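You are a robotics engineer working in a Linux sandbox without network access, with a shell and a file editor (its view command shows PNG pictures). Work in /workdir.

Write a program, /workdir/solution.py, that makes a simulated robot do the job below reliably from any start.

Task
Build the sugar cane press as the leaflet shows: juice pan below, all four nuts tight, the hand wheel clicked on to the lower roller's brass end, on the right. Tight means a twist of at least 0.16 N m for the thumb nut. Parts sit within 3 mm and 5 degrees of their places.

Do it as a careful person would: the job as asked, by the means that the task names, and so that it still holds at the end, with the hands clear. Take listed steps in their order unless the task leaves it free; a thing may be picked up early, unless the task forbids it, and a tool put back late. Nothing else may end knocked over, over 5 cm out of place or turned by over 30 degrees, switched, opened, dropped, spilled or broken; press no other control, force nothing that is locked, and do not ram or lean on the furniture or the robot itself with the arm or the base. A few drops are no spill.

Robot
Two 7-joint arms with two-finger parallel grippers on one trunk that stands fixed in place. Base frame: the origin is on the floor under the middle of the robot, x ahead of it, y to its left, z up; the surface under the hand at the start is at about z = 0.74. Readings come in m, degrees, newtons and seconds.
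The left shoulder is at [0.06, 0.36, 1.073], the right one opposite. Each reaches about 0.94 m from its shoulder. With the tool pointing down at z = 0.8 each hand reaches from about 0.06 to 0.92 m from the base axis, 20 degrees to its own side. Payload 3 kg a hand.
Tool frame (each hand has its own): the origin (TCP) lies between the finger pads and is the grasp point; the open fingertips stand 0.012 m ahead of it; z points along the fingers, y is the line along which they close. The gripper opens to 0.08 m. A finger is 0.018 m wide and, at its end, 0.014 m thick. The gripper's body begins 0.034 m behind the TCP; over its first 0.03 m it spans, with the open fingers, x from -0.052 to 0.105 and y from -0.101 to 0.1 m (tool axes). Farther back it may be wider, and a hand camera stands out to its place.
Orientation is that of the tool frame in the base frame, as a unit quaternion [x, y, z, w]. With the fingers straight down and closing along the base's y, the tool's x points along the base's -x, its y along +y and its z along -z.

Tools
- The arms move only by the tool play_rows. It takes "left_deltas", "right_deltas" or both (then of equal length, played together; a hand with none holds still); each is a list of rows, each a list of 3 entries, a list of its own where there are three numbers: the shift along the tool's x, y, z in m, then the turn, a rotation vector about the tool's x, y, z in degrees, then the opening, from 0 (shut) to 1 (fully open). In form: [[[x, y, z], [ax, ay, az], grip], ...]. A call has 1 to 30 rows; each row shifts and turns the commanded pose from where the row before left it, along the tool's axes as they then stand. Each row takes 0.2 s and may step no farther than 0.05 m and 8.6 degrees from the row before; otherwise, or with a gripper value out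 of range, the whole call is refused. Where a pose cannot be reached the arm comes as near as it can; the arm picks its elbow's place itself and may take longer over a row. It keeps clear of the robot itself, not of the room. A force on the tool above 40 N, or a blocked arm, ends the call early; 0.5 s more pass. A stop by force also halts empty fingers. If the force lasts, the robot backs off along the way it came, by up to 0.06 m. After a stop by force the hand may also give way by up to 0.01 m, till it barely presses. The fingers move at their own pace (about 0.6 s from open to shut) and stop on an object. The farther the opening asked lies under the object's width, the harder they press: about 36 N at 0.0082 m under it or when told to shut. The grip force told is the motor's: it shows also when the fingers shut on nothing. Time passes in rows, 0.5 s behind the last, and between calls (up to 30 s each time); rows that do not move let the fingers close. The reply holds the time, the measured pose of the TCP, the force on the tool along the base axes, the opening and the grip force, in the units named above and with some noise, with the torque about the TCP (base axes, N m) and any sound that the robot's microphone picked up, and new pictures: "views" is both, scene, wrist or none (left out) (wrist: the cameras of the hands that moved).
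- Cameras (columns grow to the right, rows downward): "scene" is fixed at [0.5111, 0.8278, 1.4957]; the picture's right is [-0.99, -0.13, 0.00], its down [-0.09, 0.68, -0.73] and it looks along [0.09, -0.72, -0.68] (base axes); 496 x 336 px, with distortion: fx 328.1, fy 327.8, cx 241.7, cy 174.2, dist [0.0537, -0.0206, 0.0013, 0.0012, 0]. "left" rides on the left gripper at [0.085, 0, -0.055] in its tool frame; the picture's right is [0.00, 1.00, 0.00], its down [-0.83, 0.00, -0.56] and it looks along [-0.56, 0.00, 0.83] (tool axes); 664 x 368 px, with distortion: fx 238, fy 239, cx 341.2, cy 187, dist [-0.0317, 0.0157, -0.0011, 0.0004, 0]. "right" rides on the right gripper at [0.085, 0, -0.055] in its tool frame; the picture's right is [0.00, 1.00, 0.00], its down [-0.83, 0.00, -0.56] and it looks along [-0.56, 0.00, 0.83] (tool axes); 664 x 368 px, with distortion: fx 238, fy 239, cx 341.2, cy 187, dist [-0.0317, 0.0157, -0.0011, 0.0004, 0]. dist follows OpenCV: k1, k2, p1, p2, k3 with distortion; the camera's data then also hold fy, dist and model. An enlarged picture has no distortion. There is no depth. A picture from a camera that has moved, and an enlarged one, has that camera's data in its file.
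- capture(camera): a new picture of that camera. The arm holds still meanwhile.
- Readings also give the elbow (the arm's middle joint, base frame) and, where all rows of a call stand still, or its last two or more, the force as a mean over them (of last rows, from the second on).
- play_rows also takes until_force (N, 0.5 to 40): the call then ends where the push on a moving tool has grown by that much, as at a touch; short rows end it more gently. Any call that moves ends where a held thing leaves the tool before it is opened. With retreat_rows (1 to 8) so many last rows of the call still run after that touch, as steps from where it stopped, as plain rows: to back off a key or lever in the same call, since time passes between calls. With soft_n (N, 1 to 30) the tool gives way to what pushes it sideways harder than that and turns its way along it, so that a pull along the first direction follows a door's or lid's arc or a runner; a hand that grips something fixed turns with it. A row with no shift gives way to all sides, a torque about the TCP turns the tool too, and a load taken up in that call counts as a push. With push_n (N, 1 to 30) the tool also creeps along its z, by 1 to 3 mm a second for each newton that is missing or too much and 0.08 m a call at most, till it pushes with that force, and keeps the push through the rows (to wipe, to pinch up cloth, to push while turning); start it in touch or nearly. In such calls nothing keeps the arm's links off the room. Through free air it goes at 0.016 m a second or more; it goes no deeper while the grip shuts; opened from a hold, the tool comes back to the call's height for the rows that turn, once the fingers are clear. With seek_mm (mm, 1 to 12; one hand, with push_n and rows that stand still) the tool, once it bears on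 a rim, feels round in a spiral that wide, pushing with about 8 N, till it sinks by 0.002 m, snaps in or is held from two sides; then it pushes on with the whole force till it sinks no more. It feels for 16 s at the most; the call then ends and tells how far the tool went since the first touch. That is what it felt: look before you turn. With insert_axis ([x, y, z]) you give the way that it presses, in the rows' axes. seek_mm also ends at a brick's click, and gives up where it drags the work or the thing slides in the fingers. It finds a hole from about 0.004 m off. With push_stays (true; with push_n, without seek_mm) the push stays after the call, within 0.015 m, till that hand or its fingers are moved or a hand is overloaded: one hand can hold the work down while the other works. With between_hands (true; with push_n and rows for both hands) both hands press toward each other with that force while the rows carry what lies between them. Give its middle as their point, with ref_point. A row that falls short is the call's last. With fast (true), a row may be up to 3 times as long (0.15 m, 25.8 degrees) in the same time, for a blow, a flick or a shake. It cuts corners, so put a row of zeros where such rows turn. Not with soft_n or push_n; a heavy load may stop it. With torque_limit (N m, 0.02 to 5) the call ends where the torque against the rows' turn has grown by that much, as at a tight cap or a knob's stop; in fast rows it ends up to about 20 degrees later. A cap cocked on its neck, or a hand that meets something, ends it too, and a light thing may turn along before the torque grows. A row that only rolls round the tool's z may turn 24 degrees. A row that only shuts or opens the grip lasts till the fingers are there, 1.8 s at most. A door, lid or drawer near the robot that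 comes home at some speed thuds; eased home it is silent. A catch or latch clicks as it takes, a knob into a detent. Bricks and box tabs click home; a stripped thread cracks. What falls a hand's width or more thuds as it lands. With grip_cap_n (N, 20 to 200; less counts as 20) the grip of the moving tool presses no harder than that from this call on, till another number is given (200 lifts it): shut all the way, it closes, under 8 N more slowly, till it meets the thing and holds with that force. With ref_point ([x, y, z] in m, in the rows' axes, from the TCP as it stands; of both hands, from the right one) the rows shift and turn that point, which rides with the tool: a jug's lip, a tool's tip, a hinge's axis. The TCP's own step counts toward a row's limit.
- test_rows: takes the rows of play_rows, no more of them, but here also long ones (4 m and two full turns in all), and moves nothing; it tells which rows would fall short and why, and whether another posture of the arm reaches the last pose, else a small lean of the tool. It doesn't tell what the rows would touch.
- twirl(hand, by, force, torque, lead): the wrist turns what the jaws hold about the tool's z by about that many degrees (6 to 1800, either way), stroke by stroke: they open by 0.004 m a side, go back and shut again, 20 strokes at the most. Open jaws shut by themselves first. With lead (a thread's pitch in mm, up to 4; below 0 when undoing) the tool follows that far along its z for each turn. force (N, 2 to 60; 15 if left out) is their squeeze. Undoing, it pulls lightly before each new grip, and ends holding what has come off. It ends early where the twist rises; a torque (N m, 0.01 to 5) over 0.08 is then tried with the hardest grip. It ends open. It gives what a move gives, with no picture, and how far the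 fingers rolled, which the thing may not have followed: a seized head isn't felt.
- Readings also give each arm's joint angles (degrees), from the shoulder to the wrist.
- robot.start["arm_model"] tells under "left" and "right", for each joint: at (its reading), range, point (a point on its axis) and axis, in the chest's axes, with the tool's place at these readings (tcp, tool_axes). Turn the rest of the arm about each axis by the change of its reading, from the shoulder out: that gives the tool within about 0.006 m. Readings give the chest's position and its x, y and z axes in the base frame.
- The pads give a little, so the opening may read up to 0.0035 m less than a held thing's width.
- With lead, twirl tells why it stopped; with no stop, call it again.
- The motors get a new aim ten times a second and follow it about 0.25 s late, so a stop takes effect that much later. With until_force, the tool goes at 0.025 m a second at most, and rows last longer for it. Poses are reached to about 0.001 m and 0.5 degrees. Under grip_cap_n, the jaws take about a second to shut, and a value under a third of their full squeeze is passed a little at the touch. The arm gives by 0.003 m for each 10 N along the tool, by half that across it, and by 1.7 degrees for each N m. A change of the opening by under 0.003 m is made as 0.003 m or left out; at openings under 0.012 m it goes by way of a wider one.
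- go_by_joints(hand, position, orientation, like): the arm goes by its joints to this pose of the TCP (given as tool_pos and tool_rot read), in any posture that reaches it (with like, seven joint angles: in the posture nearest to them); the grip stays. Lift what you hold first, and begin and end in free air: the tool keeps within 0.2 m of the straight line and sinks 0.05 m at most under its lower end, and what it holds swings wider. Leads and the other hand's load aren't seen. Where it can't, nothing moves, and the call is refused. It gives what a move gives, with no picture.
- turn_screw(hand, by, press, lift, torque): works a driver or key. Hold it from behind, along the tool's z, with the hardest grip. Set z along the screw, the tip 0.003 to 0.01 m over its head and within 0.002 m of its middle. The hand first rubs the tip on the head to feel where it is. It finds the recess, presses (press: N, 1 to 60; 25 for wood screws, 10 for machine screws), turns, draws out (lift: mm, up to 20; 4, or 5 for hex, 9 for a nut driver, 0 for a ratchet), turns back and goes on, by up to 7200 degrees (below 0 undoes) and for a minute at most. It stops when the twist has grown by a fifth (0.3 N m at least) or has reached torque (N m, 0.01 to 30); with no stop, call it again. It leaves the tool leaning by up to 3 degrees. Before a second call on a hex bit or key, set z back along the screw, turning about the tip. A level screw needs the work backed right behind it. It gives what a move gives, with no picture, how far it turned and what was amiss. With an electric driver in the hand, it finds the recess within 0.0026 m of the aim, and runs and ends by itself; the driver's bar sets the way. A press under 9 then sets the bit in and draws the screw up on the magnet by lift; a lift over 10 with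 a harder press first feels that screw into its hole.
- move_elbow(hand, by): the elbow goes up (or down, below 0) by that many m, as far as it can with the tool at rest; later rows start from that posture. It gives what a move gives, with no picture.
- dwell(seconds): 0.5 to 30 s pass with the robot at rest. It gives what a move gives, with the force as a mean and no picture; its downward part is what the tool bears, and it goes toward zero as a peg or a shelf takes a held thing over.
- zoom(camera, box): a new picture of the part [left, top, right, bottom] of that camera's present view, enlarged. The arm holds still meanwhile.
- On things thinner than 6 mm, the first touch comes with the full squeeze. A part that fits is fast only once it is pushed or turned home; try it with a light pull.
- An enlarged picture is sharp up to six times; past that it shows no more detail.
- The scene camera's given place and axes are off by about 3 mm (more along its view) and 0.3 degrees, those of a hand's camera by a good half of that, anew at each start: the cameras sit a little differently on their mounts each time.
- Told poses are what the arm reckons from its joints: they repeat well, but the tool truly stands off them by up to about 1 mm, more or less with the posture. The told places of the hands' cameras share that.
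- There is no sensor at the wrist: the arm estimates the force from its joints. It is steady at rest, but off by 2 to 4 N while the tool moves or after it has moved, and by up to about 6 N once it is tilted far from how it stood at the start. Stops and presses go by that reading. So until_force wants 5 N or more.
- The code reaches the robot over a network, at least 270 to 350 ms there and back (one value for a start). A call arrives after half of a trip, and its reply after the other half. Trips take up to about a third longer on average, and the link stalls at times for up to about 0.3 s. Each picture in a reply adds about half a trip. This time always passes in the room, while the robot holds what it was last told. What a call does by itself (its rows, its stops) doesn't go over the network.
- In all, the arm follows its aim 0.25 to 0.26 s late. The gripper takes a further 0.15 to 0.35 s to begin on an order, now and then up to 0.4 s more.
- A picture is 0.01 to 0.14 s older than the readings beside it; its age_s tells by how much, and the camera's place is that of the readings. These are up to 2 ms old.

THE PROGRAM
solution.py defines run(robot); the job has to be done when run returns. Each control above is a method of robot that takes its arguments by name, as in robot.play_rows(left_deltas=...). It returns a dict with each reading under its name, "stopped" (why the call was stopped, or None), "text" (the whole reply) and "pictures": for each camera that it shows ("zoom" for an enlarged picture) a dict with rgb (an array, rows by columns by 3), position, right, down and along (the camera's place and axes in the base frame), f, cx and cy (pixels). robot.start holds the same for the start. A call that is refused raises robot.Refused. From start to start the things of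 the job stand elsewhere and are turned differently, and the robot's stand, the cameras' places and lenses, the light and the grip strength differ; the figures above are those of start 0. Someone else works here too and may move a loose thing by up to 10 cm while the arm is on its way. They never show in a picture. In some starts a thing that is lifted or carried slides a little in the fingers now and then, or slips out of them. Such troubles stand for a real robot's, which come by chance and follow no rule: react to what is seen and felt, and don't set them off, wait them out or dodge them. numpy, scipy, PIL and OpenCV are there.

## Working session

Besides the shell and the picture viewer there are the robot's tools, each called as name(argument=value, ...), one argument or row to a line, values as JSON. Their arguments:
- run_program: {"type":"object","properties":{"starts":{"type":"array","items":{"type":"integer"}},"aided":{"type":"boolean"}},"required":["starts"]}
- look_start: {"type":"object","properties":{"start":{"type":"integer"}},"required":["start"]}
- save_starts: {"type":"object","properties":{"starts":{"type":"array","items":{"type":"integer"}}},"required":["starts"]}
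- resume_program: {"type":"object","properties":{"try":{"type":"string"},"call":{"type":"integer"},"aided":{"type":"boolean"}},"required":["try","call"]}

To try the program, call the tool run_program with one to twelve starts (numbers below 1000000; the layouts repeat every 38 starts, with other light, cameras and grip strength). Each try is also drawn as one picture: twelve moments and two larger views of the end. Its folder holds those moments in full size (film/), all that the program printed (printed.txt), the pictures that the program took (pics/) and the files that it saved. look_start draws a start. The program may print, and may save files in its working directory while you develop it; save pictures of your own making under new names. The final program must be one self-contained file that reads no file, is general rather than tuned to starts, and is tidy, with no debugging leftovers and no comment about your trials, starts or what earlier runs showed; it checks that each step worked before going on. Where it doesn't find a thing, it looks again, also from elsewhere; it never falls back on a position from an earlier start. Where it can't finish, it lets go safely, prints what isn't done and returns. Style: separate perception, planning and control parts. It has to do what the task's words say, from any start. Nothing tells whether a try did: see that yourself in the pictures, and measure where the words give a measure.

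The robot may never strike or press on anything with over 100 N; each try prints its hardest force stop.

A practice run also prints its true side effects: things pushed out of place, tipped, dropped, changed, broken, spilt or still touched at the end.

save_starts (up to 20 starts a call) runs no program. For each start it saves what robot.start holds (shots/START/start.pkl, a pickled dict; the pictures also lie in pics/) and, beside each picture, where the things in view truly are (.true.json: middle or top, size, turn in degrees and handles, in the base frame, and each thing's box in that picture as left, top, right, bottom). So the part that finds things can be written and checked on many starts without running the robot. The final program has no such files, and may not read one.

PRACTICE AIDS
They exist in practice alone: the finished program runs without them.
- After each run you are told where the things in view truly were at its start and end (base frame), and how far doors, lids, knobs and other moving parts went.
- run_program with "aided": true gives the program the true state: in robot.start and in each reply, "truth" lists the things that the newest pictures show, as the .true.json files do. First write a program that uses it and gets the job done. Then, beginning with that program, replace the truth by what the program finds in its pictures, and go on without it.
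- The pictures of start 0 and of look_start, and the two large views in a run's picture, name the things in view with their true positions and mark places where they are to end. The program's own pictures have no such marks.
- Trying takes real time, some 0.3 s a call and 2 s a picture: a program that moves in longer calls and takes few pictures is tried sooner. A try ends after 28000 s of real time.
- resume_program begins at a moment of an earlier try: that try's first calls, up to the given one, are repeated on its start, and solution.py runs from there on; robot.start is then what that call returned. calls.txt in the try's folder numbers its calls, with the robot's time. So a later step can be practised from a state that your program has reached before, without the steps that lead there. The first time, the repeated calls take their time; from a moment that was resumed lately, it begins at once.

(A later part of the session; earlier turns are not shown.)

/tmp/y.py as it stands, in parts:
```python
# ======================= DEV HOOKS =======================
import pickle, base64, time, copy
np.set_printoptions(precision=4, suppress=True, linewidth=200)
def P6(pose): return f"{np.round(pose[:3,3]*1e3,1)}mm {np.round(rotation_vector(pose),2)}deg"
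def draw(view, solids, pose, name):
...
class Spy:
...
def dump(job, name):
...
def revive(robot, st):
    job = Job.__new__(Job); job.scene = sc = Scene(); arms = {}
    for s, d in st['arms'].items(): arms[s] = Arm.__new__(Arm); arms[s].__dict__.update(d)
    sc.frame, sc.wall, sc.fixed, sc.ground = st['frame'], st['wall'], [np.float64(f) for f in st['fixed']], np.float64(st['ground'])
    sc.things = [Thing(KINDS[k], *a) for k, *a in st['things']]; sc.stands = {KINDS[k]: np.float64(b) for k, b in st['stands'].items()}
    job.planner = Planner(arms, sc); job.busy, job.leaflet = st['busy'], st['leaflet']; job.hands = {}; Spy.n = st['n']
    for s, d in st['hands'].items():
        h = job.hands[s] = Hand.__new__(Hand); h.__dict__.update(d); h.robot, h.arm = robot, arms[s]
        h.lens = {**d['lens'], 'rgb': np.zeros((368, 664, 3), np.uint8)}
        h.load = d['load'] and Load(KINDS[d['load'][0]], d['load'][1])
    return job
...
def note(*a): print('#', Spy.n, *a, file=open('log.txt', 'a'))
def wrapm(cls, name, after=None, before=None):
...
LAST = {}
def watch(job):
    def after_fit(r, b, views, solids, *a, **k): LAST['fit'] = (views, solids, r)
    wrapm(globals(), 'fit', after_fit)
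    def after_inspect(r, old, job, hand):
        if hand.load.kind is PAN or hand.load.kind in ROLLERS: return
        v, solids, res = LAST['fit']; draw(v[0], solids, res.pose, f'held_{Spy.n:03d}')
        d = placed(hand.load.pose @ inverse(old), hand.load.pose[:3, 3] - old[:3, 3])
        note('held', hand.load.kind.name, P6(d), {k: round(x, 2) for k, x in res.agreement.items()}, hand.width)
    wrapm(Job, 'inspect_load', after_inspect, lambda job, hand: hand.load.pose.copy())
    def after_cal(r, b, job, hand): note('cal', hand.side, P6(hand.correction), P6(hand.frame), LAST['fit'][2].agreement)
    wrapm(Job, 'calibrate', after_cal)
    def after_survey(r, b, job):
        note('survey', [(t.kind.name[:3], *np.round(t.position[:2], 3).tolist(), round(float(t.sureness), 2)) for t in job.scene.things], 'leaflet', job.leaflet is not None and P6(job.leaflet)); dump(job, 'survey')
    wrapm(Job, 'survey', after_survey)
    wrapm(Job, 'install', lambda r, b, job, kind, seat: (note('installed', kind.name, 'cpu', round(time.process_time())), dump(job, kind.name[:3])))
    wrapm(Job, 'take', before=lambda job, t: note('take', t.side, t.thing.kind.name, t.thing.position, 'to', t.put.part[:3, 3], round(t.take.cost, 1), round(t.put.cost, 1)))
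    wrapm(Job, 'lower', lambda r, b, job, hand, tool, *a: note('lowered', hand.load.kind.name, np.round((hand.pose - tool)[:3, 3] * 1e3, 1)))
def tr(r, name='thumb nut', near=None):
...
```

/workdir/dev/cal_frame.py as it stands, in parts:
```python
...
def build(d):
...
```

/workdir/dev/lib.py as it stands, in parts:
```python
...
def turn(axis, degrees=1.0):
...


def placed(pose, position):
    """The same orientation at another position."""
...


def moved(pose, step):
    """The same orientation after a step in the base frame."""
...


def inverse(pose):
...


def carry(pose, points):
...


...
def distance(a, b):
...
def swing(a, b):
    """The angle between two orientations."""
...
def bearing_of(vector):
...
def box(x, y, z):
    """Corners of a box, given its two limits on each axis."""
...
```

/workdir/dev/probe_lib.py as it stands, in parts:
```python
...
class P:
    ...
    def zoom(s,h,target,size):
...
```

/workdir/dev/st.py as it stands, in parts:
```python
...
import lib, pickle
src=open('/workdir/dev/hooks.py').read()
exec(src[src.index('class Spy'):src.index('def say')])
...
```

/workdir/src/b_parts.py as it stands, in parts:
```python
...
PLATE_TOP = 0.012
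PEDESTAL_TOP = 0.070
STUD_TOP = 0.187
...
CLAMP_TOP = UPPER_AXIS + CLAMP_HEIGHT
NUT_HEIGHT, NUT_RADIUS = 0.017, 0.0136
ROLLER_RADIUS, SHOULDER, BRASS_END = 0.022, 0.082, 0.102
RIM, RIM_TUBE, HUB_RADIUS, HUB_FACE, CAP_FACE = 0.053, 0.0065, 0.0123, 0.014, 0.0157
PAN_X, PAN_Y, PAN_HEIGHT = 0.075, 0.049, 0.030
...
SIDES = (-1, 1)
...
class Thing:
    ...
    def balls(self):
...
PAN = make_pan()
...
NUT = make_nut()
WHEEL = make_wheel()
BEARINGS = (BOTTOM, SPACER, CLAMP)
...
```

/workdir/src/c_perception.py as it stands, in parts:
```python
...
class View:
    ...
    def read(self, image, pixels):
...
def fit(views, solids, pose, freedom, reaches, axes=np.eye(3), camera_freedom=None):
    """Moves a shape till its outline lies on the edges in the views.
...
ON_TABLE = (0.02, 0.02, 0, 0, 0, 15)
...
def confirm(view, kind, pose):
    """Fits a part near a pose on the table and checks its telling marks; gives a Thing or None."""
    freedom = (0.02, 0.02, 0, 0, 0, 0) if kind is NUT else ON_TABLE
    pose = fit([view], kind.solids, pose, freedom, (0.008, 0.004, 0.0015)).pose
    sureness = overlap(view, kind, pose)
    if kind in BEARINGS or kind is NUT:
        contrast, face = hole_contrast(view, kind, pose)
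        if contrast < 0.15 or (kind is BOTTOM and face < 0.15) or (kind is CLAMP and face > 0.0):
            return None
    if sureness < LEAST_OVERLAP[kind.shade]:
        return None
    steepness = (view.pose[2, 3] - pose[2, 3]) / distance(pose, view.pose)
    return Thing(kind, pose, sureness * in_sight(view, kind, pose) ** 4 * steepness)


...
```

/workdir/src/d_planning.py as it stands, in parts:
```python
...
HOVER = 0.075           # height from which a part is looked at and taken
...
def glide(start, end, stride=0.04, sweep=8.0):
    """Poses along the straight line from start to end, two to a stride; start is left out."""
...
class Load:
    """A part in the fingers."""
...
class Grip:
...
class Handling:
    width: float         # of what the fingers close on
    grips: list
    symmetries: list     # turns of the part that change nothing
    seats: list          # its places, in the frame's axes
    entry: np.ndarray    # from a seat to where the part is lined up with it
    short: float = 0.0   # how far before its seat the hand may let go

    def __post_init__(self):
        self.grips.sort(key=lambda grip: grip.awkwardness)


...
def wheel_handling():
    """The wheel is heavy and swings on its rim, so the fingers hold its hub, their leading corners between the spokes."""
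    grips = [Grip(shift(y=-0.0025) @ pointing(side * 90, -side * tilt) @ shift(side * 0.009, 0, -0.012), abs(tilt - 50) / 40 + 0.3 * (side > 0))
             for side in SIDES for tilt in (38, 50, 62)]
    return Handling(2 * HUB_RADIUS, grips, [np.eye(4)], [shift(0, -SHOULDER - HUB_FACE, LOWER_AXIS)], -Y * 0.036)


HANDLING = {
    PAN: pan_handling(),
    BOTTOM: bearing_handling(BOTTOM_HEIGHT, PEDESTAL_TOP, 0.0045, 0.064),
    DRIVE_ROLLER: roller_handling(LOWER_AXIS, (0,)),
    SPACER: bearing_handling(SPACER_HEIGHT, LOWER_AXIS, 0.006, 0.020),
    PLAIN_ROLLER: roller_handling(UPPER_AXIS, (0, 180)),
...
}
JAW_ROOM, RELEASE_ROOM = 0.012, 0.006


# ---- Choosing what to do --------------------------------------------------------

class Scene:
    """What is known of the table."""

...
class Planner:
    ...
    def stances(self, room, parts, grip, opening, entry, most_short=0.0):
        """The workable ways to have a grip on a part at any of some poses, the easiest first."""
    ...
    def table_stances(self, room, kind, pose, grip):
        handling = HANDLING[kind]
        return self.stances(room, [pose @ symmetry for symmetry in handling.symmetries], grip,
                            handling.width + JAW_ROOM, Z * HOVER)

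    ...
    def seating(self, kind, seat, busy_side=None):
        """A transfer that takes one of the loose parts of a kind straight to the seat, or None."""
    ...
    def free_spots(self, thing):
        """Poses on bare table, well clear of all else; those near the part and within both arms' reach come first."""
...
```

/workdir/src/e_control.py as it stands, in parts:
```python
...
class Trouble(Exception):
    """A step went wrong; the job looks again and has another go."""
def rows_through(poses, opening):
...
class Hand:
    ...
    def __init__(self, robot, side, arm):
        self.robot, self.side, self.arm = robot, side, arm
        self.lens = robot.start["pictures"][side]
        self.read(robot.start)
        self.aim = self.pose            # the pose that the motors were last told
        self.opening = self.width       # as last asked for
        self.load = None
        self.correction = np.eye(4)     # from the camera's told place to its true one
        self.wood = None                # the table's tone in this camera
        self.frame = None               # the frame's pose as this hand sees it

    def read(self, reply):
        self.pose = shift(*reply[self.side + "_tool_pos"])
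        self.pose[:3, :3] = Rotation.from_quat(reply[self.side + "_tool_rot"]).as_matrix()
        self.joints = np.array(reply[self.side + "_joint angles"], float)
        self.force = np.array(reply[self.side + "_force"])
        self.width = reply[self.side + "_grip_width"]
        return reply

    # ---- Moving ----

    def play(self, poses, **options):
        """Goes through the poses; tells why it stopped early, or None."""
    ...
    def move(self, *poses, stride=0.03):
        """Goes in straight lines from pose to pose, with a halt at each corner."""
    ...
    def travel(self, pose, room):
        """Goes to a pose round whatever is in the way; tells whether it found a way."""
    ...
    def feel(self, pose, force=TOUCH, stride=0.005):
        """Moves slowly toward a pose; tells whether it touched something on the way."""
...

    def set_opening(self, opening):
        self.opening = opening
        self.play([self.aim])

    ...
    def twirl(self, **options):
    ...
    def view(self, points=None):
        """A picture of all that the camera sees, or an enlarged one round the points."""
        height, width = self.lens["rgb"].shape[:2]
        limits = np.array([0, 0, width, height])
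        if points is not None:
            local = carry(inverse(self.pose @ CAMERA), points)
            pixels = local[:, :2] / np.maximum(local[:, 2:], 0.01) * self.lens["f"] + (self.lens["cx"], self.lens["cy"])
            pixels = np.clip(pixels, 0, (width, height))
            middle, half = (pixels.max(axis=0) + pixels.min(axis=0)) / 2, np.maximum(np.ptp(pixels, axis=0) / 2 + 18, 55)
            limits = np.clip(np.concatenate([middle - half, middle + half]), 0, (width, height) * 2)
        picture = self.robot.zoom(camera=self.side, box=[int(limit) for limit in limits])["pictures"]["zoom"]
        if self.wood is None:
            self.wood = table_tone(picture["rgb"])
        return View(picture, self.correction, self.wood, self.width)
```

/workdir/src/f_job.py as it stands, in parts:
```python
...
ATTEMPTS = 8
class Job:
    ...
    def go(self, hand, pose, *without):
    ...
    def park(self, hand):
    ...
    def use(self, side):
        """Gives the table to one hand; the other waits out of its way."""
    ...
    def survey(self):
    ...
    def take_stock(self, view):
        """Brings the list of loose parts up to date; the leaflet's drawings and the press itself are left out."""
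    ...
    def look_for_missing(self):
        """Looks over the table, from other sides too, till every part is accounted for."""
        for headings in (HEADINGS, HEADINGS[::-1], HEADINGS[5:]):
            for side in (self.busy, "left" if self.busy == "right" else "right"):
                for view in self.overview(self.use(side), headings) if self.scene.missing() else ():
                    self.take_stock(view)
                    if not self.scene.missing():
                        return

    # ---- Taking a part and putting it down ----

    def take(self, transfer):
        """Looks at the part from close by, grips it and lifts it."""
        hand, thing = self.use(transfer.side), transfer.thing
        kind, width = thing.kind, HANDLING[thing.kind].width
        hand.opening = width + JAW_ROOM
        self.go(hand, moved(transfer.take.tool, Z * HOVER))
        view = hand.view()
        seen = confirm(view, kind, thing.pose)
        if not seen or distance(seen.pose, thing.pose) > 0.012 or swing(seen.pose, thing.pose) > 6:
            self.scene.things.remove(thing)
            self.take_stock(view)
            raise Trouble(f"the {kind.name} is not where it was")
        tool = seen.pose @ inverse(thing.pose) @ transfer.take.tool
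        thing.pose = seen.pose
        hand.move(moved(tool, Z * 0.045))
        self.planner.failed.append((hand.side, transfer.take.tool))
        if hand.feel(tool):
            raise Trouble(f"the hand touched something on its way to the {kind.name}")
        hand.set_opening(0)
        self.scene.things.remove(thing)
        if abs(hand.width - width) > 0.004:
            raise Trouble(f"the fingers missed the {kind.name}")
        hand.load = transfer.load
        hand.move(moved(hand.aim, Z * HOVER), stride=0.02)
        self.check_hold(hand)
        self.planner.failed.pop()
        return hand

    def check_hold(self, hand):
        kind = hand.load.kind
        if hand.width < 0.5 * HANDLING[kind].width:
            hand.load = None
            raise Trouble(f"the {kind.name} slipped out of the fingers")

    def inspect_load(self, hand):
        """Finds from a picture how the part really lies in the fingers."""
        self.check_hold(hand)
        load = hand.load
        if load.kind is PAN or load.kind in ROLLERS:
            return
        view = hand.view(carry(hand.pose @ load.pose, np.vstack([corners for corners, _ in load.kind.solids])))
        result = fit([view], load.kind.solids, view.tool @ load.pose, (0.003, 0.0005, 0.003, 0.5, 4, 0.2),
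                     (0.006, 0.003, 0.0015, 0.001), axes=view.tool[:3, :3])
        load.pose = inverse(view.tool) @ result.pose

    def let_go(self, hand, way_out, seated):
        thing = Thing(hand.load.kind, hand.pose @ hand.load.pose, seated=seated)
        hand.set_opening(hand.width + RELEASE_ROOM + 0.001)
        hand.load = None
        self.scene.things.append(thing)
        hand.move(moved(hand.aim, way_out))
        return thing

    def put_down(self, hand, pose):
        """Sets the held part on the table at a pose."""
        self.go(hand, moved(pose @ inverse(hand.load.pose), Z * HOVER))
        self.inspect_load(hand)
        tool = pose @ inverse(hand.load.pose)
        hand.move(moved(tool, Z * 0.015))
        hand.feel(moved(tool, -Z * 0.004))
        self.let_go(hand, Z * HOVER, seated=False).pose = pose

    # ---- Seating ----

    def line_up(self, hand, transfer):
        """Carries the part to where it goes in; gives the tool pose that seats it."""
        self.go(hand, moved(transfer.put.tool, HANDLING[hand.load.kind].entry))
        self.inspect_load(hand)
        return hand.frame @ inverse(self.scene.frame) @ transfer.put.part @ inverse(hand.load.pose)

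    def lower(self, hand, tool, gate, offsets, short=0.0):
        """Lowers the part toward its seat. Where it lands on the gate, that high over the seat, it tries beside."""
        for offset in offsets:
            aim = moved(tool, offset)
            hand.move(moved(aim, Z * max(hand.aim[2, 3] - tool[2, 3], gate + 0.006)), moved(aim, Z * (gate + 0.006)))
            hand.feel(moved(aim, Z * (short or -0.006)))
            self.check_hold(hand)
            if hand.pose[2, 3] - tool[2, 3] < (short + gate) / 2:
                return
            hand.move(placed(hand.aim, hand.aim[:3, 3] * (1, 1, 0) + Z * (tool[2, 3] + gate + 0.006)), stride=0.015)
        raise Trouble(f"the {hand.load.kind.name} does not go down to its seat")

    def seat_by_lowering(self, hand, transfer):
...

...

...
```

View /tmp/m.png

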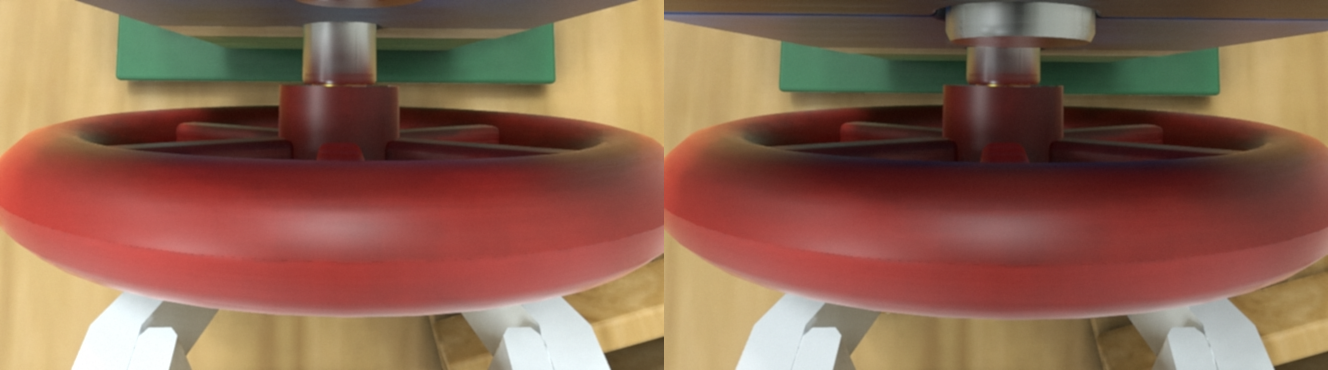

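```bash
cd /workdir
python - <<'E'
p='src/e_control.py'; s=open(p).read()
s=s.replace('''        self.lens = robot.start["pictures"][side]
        self.read(robot.start)
''','''        self.lens = robot.start["pictures"][side]
        self.sounds = ""
        self.read(robot.start)
''')
s=s.replace('''        self.width = reply[self.side + "_grip_width"]
        return reply
''','''        self.width = reply[self.side + "_grip_width"]
        self.sounds += str(reply.get("heard") or "")
        return reply
''')
s=s.replace('''    def set_opening(self, opening):''','''    def nudge(self, step):
        """Shifts the aim by a small step, whether or not the tool can follow; the arm's give makes a force of it."""
        poses = [moved(self.aim, step * part / 3) for part in range(4)]
        reply = self.read(self.robot.play_rows(**{self.side + "_deltas": rows_through(poses, self.opening)}))
        self.aim = self.pose if reply["stopped"] else poses[-1]

    def seek(self, direction, reach):
        """Presses lightly that way and feels round for a hole."""
        rows, axis = rows_through([self.aim] * 6, self.opening), (direction @ self.pose[:3, :3]).tolist()
        self.read(self.robot.play_rows(**{self.side + "_deltas": rows}, push_n=7, seek_mm=1000 * reach, insert_axis=axis))
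        self.aim = self.pose

    def set_opening(self, opening):''')
s=s.replace('''        picture = self.robot.zoom(camera=self.side, box=[int(limit) for limit in limits])["pictures"]["zoom"]''',
'''        picture = self.read(self.robot.zoom(camera=self.side, box=[int(limit) for limit in limits]))["pictures"]["zoom"]''')
open(p,'w').write(s)

p='src/c_perception.py'; s=open(p).read()
s=s.replace('''    freedom = (0.02, 0.02, 0, 0, 0, 0) if kind is NUT else ON_TABLE
    pose = fit([view], kind.solids, pose, freedom, (0.008, 0.004, 0.0015)).pose
''','''    freedom = {NUT: (0.02, 0.02, 0, 0, 0, 0), WHEEL: (0.02, 0.02, 0, 2, 0, 15)}.get(kind, ON_TABLE)
    pose = fit([view], kind.solids, pose, freedom, (0.008, 0.004, 0.0015), axes=turn(Z, bearing_of(pose[:3, 0]))[:3, :3]).pose
''')
open(p,'w').write(s)

p='src/d_planning.py'; s=open(p).read()
s=s.replace('''    short: float = 0.0   # how far before its seat the hand may let go
''','''    short: float = 0.0   # how far before its seat the hand may let go
    hover: tuple = (0, 0, HOVER)   # from a grip on the table to where the hand looks at the part, in the part's axes
''')
s=s.replace("-Y * 0.036)\n","-Y * 0.036,\n                    hover=(0, -0.05, 0.066))\n")
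s=s.replace('''        return self.stances(room, [pose @ symmetry for symmetry in handling.symmetries], grip,
                            handling.width + JAW_ROOM, Z * HOVER)''','''        return self.stances(room, [pose @ symmetry for symmetry in handling.symmetries], grip,
                            handling.width + JAW_ROOM, way_up(kind, pose))''')
s=s.replace('''JAW_ROOM, RELEASE_ROOM = 0.012, 0.006
''','''JAW_ROOM, RELEASE_ROOM = 0.012, 0.006


def way_up(kind, pose):
    """From a grip on a part that lies at a pose to where the hand waits over it."""
    return carry(turn(Z, bearing_of(pose[:3, 0])), HANDLING[kind].hover)
''')
s=s.replace("abs(tilt - 50) / 40 + 0.3 * (side > 0))\n             for side in SIDES for tilt in (38, 50, 62)]","abs(tilt - 42) / 40 + 0.5 * (side > 0))\n             for side in SIDES for tilt in (30, 40, 52, 64)]")
open(p,'w').write(s)

p='src/f_job.py'; s=open(p).read()
a=s.index('    # ---- Taking a part and putting it down ----')
s=s[:a]+'''    # ---- Taking a part and putting it down ----

    def take(self, transfer):
        """Looks at the part from close by, grips it and lifts it."""
        hand, thing = self.use(transfer.side), transfer.thing
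        kind, width, up = thing.kind, HANDLING[thing.kind].width, way_up(thing.kind, thing.pose)
        self.planner.failed.append((hand.side, transfer.take.tool))
        hand.opening = width + JAW_ROOM
        self.go(hand, moved(transfer.take.tool, up))
        view = hand.view()
        seen = confirm(view, kind, thing.pose)
        if not seen or distance(seen.pose, thing.pose) > 0.012 or swing(seen.pose, thing.pose) > 6:
            self.scene.things.remove(thing)
            self.take_stock(view)
            raise Trouble(f"the {kind.name} is not where it was")
        tool = seen.pose @ inverse(thing.pose) @ transfer.take.tool
        thing.pose = seen.pose
        hand.move(moved(tool, 0.6 * up))
        if hand.feel(tool):
            raise Trouble(f"the hand touched something on its way to the {kind.name}")
        hand.set_opening(0)
        self.scene.things.remove(thing)
        if abs(hand.width - width) > min(0.004, 0.75 * width):
            raise Trouble(f"the fingers missed the {kind.name}")
        # The fingers centre the part between them; along them and across, it stays where it lay.
        hand.load = Load(kind, moved(transfer.load.pose, (inverse(hand.pose) @ tool)[:3, 3] * (1, 0, 1)))
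        self.sight_load(hand)
        hand.move(moved(hand.aim, Z * HOVER), stride=0.02)
        self.check_hold(hand)
        self.planner.failed.pop()
        return hand

    def check_hold(self, hand):
        kind = hand.load.kind
        if hand.width < 0.5 * HANDLING[kind].width:
            hand.load = None
            raise Trouble(f"the {kind.name} slipped out of the fingers")

    def sight_load(self, hand):
        """The held part's pose in tool axes, as a picture shows it."""
        load = hand.load
        view = hand.view(carry(hand.pose @ load.pose, np.vstack([corners for corners, _ in load.kind.solids])))
        freedom = (0.003, 0.0005, 0.003, 0.5, 4, 0.2)
        result = fit([view], load.kind.solids, hand.pose @ load.pose, freedom, (0.006, 0.003, 0.0015, 0.001), axes=hand.pose[:3, :3])
        return inverse(hand.pose) @ result.pose

    def inspect_load(self, hand):
        """Finds from a picture how the part really lies in the fingers."""
        self.check_hold(hand)
        load, seen = hand.load, self.sight_load(hand)
        if load.kind in BEARINGS or load.kind is WHEEL:
            load.pose = seen

    def let_go(self, hand, way_out, seated):
        thing = Thing(hand.load.kind, hand.pose @ hand.load.pose, seated=seated)
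        hand.set_opening(max(hand.width, HANDLING[thing.kind].width) + RELEASE_ROOM + 0.001)
        hand.load = None
        self.scene.things.append(thing)
        hand.move(moved(hand.aim, way_out))
        return thing

    def put_down(self, hand, pose):
        """Sets the held part on the table at a pose."""
        self.go(hand, moved(pose @ inverse(hand.load.pose), Z * HOVER))
        self.inspect_load(hand)
        tool = pose @ inverse(hand.load.pose)
        hand.move(moved(tool, Z * 0.015))
        hand.feel(moved(tool, -Z * 0.004))
        self.let_go(hand, Z * HOVER, seated=False).pose = pose

    # ---- Seating ----

    def line_up(self, hand, transfer):
        """Carries the part to where it goes in; gives the tool pose that seats it."""
        self.go(hand, moved(transfer.put.tool, HANDLING[hand.load.kind].entry))
        self.inspect_load(hand)
        return hand.frame @ inverse(self.scene.frame) @ transfer.put.part @ inverse(hand.load.pose)

    def lower(self, hand, tool, gate, offsets, short=0.0):
        """Lowers the part toward its seat. Where it lands on the gate, that high over the seat, it tries beside."""
        for offset in offsets:
            aim = moved(tool, offset)
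            hand.move(moved(aim, Z * max(hand.aim[2, 3] - tool[2, 3], gate + 0.006)), moved(aim, Z * (gate + 0.006)))
            hand.feel(moved(aim, Z * (short or -0.006)))
            self.check_hold(hand)
            if hand.pose[2, 3] - tool[2, 3] < (short + gate) / 2:
                return
            hand.move(placed(hand.aim, hand.aim[:3, 3] * (1, 1, 0) + Z * (tool[2, 3] + gate + 0.006)), stride=0.015)
        raise Trouble(f"the {hand.load.kind.name} does not go down to its seat")

    def seat_by_lowering(self, hand, transfer):
        kind = hand.load.kind
        handling, tool = HANDLING[kind], self.line_up(hand, transfer)
        if kind in BEARINGS:
            gate, step = handling.entry[2] - 0.018, 0.0009
            offsets = [step * np.array(way) for way in ((0, 0, 0), (0, 0, 0), X, -X, Y, -Y)]
        else:
            gate = PEDESTAL_TOP - PLATE_TOP if kind is PAN else ROLLER_RADIUS
            offsets = [Y * across for across in (0, 0.002, -0.002, 0.004, -0.004)]
        self.lower(hand, tool, gate, offsets, transfer.put.short)
        self.let_go(hand, handling.entry, seated=True).pose = transfer.put.part
        hand.view(carry(transfer.put.part, kind.balls[:, :3]))

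    def seat_nut(self, hand, transfer):
        """Sets the nut on its stud, where it sinks a little before the thread begins, and runs it down tight."""
        on_tip = moved(self.line_up(hand, transfer), Z * (STUD_TOP - CLAMP_TOP))
        for offset in (0 * X, 0 * X, on_tip[:3, 0] * 0.002, on_tip[:3, 0] * -0.002):
            hand.move(moved(on_tip, offset + Z * 0.006))
            hand.feel(moved(on_tip, offset - Z * 0.009), stride=0.002)
            if hand.pose[2, 3] > on_tip[2, 3] - 0.003:
                hand.seek(-Z, 0.003)
            self.check_hold(hand)
            if hand.pose[2, 3] < on_tip[2, 3] - 0.003:
                break
            hand.move(moved(hand.aim, Z * 0.006))
        else:
            raise Trouble("the thumb nut does not go on to its stud")
        hand.load = None
        for _ in range(5):
            if "torque" in (hand.twirl(by=1800, force=15, torque=0.22, lead=NUT_PITCH)["stopped"] or ""):
                break
        else:
            raise Trouble("the thumb nut does not come tight")
        hand.twirl(by=20, force=15, torque=0.3, lead=NUT_PITCH)
        self.scene.things.append(Thing(NUT, transfer.put.part, seated=True))
        hand.move(moved(hand.aim, Z * 0.045))
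        hand.view(carry(transfer.put.part, box(*[(-0.02, 0.02)] * 3)))

    def seat_wheel(self, hand, transfer):
        """Slides the wheel on, pushes till it clicks, tries it with a pull and leaves the roller in the middle of its play."""
        tool = self.line_up(hand, transfer)
        before = moved(tool, Y * (SHOULDER - BRASS_END - 0.007))
        for offset in (0 * X, Z * 0.0015, Z * -0.0015, X * 0.0015, X * -0.0015):
            hand.move(moved(before, offset))
            idle = hand.force[1]
            hand.feel(moved(tool, offset + Y * 0.004), stride=0.003)
            self.check_hold(hand)
            if hand.pose[1, 3] > tool[1, 3] - 0.008:
                break
            hand.move(moved(hand.aim, Y * -0.008))
        else:
            raise Trouble("the hand wheel does not go on to the brass end")
        for _ in range(3):
            hand.sounds = ""
            for _ in range(25):
                if "snap" in hand.sounds or np.linalg.norm(hand.force) > 36:
                    break
                hand.nudge(Y * (0.003 if idle - hand.force[1] < 15 else 0.0015))
            far = hand.pose[1, 3]
            hand.nudge(Y * (far - hand.aim[1, 3]))
            for _ in range(15):
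                if hand.force[1] - idle > 9 or hand.pose[1, 3] < far - 0.012:
                    break
                hand.nudge(Y * -0.002)
            near = hand.pose[1, 3]
            if near > far - 0.012:
                break
        else:
            raise Trouble("the hand wheel does not click on")
        for _ in range(20):
            if hand.pose[1, 3] > (near + far) / 2 - 0.0007:
                break
            hand.nudge(Y * (0.002 if hand.force[1] > idle + 2 else 0.001))
        self.let_go(hand, way_up(WHEEL, transfer.put.part), seated=True).pose = transfer.put.part
        hand.view()

    def recover(self):
        """After a trouble: takes the hand out of it and sets down what it still holds."""
        hand = self.hands[self.busy]
        if not hand.load:
            hand.set_opening(max(hand.opening, hand.width + JAW_ROOM))
        hand.play(glide(hand.aim, moved(hand.aim, Z * 0.06))[1::2])
        if hand.load:
            thing = Thing(hand.load.kind, hand.pose @ hand.load.pose)
            grip, room = Grip(inverse(hand.load.pose), 0), self.scene.room()
            for poses in self.planner.free_spots(thing):
                for stance in (stance for pose in poses for stance in self.planner.table_stances(room, thing.kind, pose, grip)):
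                    if stance.side == hand.side and hand.travel(moved(stance.tool, Z * HOVER), room):
                        return self.put_down(hand, stance.part)

    def install(self, kind, seat):
        """Gets a part of this kind into the seat; tells whether that worked."""
        for _ in range(ATTEMPTS):
            try:
                self.look_for_missing()
                transfer = self.planner.seating(kind, seat, self.busy)
                if transfer:
                    {NUT: self.seat_nut, WHEEL: self.seat_wheel}.get(kind, self.seat_by_lowering)(self.take(transfer), transfer)
                    return True
                detour = self.planner.detour(kind, seat)
                if not detour:
                    print(f"There is no way to get a {kind.name} to its seat.")
                    return False
                self.put_down(self.take(detour), detour.put.part)
            except Trouble as trouble:
                print(f"Trying again: {trouble}.")
                self.recover()
        return False


def run(robot):
    job = Job(robot)
    steps = [(kind, seat) for kind, handling in HANDLING.items() for seat in handling.seats]
    try:
        job.survey()
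        while steps and job.install(*steps[0]):
            steps.pop(0)
        job.park(job.hands[job.busy])
    except Trouble as trouble:
        print(f"Stopped: {trouble}.")
    print("Not fitted: " + ", ".join(kind.name for kind, _ in steps) if steps else "The press is built.")
'''
open(p,'w').write(s)
p='src/b_parts.py'; s=open(p).read()
s=s.replace("NUT_HEIGHT, NUT_RADIUS = 0.017, 0.0136\n","NUT_HEIGHT, NUT_RADIUS = 0.017, 0.0136\nNUT_PITCH = 1.25   # millimetres\n")
open(p,'w').write(s)

p='dev/hooks.py'; s=open(p).read()
a=s.index("    def after_inspect"); b=s.index("    def after_cal")
s=s[:a]+'''    def after_sight(r, b, job, hand):
        v, solids, res = LAST['fit']; draw(v[0], solids[-3:] if hand.load.kind is WHEEL else solids, res.pose, f'held_{Spy.n:03d}'); old = hand.load.pose
        d = placed(r @ inverse(old), r[:3, 3] - old[:3, 3]); here = (hand.pose @ old)[:3, 3]
        T = sorted(tr(hand.robot.last, hand.load.kind.name), key=lambda t: np.linalg.norm(t[0] - here))[:1]
        pickle.dump(dict(kind=hand.load.kind.name, load=old, pose=hand.pose, truth=T, args=v[0].args, told=v[0].told), open(f'held_{Spy.n:03d}.pkl', 'wb'))
        note('held', hand.load.kind.name, P6(d), {k: round(x, 2) for k, x in res.agreement.items()}, hand.width, 'true', [(np.round((t[0] - here) @ hand.pose[:3, :3] * 1e3, 1).tolist(), t[1], t[2]) for t in T])
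    wrapm(Job, 'sight_load', after_sight)
'''+s[b:]
s=s.replace("wrapm(Job, 'install', lambda r, b, job, kind, seat: (note('installed', kind.name, 'cpu', round(time.process_time())), dump(job, kind.name[:3])))",
"wrapm(Job, 'install', lambda r, b, job, kind, seat: (note('installed', r, kind.name, 'cpu', round(time.process_time()), 'true', tr(job.hands['left'].robot.last, kind.name, (job.scene.frame @ seat)[:3, 3]), (job.scene.frame @ seat)[:3, 3]), dump(job, kind.name[:3])))\n    wrapm(Job, 'recover', before=lambda job: (note('RECOVER', traceback.format_exc().strip().splitlines()[-1]), dump(job, 'trouble')))")
s=s.replace("import pickle, base64, time, copy","import pickle, base64, time, copy, traceback")
s=s.replace("h.robot, h.arm = robot, arms[s]","h.robot, h.arm = robot, arms[s]; h.sounds = ''")
open(p,'w').write(s)
E
cat > dev/full.py <<'E'
_run = run
def run(robot):
    watch(None); _run(Spy(robot))
E
cat > dev/full.sh <<'E'
#!/bin/bash
cd /workdir; cat dev/hooks.py dev/full.py > /tmp/y.py; dev/build.sh /tmp/y.py; python -c "import solution"
E
chmod +x dev/full.sh; dev/full.sh; cd dev; sed -i 's/s.go(tr.side,moved(tr.take.tool,Z\*HOVER),H.width+JAW_ROOM,tag=.A.); s.line(tr.side,-Z\*HOVER,.a.)/up=way_up(tr.thing.kind,tr.thing.pose); s.go(tr.side,moved(tr.take.tool,up),H.width+JAW_ROOM,tag="A"); s.line(tr.side,-up,"a")/' t_plan3.py; time ./all.sh t_plan3.py 3 6 7 8 9 11 12 14
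```

```text
 6 ju:l2/0 bo:l5/40 bo:l5/0v60 dr:l2/0 sp:r2/0 [spa>l!b]sp:r2/0 pl:l2/0 cl:r2/0 cl:r2/0 th:r2/0!a th:l2/0 th:l2/0 th:l2/0 ha:r3/40  12
 8 ju:r2/0 bo:l5/0v60 bo:l4/40 dr:l2/0 sp:r2/0 sp:l3/0 pl:l2/0 cl:r2/0 CLA:---- th:r2/0 th:l2/0 th:l2/0 th:l2/0 ha:l2/40  10
11 ju:r2/0 bo:r5/40 BOT:---- dr:l2/0 sp:l2/0 sp:r2/0 pl:l3/0 cl:l1/0 cl:l2/12 th:l2/0 th:l2/0 th:l2/0 th:r3/0 ha:r2/40  8
14 ju:r2/0 bo:r5/40 [bot>l]bo:l4/0v60 dr:l2/6 sp:r2/0 sp:l4/12 pl:l2/6 cl:r2/0 cl:r1/0 th:r2/0 th:l2/0 th:r3/0 th:r3/0 ha:r2/40  6
 3 [spa>l]ju:r2/0 bo:l5/0v60 bo:l5/40 dr:l2/0 sp:r2/0 sp:l2/0 pl:l2/0 cl:l1/0 cl:l2/0 th:l2/0 th:l2/0 th:l2/0 th:l2/0 ha:r3/40  28
 7 ju:r2/0 bo:l4/0v60 [bot>l]bo:l4/0v60 dr:l2/0 sp:l2/0 sp:r4/25 pl:l2/0 cl:l2/0 cl:l2/12 th:l2/0 th:l2/0 th:l2/0 th:l4/5 ha:r3/40  8
 9 ju:r2/0 bo:l4/0v60 [pla>l]bo:l3/0v60 dr:l2/0 sp:l2/0 sp:r3/0 pl:l2/0 cl:l2/0 cl:r4/12 th:r2/0 th:l2/0 th:l2/0 th:l2/0 ha:r3/40  9
12 ju:r2/0 bo:r3/0v60 [bot>l]bo:r3/0v60 dr:l2/0 sp:l2/0 SPA:---- pl:l2/0 cl:l2/0 cl:l2/12 th:l2/0 th:l2/0 th:l2/0 th:l2/0 ha:r3/40  13
real	0m58.646s
user	1m34.749s
sys	0m0.594s
```

```bash
cd /workdir; wc -l src/*.py dev/hooks.py; cat dev/full.sh dev/build.sh dev/resume.sh
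```

```text
   98 src/a_geometry.py
  200 src/b_parts.py
  449 src/c_perception.py
  519 src/d_planning.py
  131 src/e_control.py
  336 src/f_job.py
   86 dev/hooks.py
 1819 total
#!/bin/bash
cd /workdir; cat dev/hooks.py dev/full.py > /tmp/y.py; dev/build.sh /tmp/y.py; python -c "import solution"
#!/bin/bash
# build.sh [extra dev file]: src -> solution.py
cd /workdir; cat src/[a-z]_*.py > dev/lib.py; cat src/[a-z]_*.py "$@" > solution.py
#!/bin/bash
# resume.sh state.pkl  < body of run(robot) using job, robot
cd /workdir
{ cat dev/hooks.py; python - "$1" <<'PY'
import sys,base64,zlib
print("import zlib\nSTATE="+repr(base64.b64encode(zlib.compress(open(sys.argv[1],'rb').read())).decode()))
print("def run(robot):\n    robot=Spy(robot); job=revive(robot,pickle.loads(zlib.decompress(base64.b64decode(STATE)))); watch(job)\n    L,R=job.hands['left'],job.hands['right']")
PY
sed 's/^/    /'; } > /tmp/y.py
dev/build.sh /tmp/y.py; python -c "import solution"; ls -la solution.py
```

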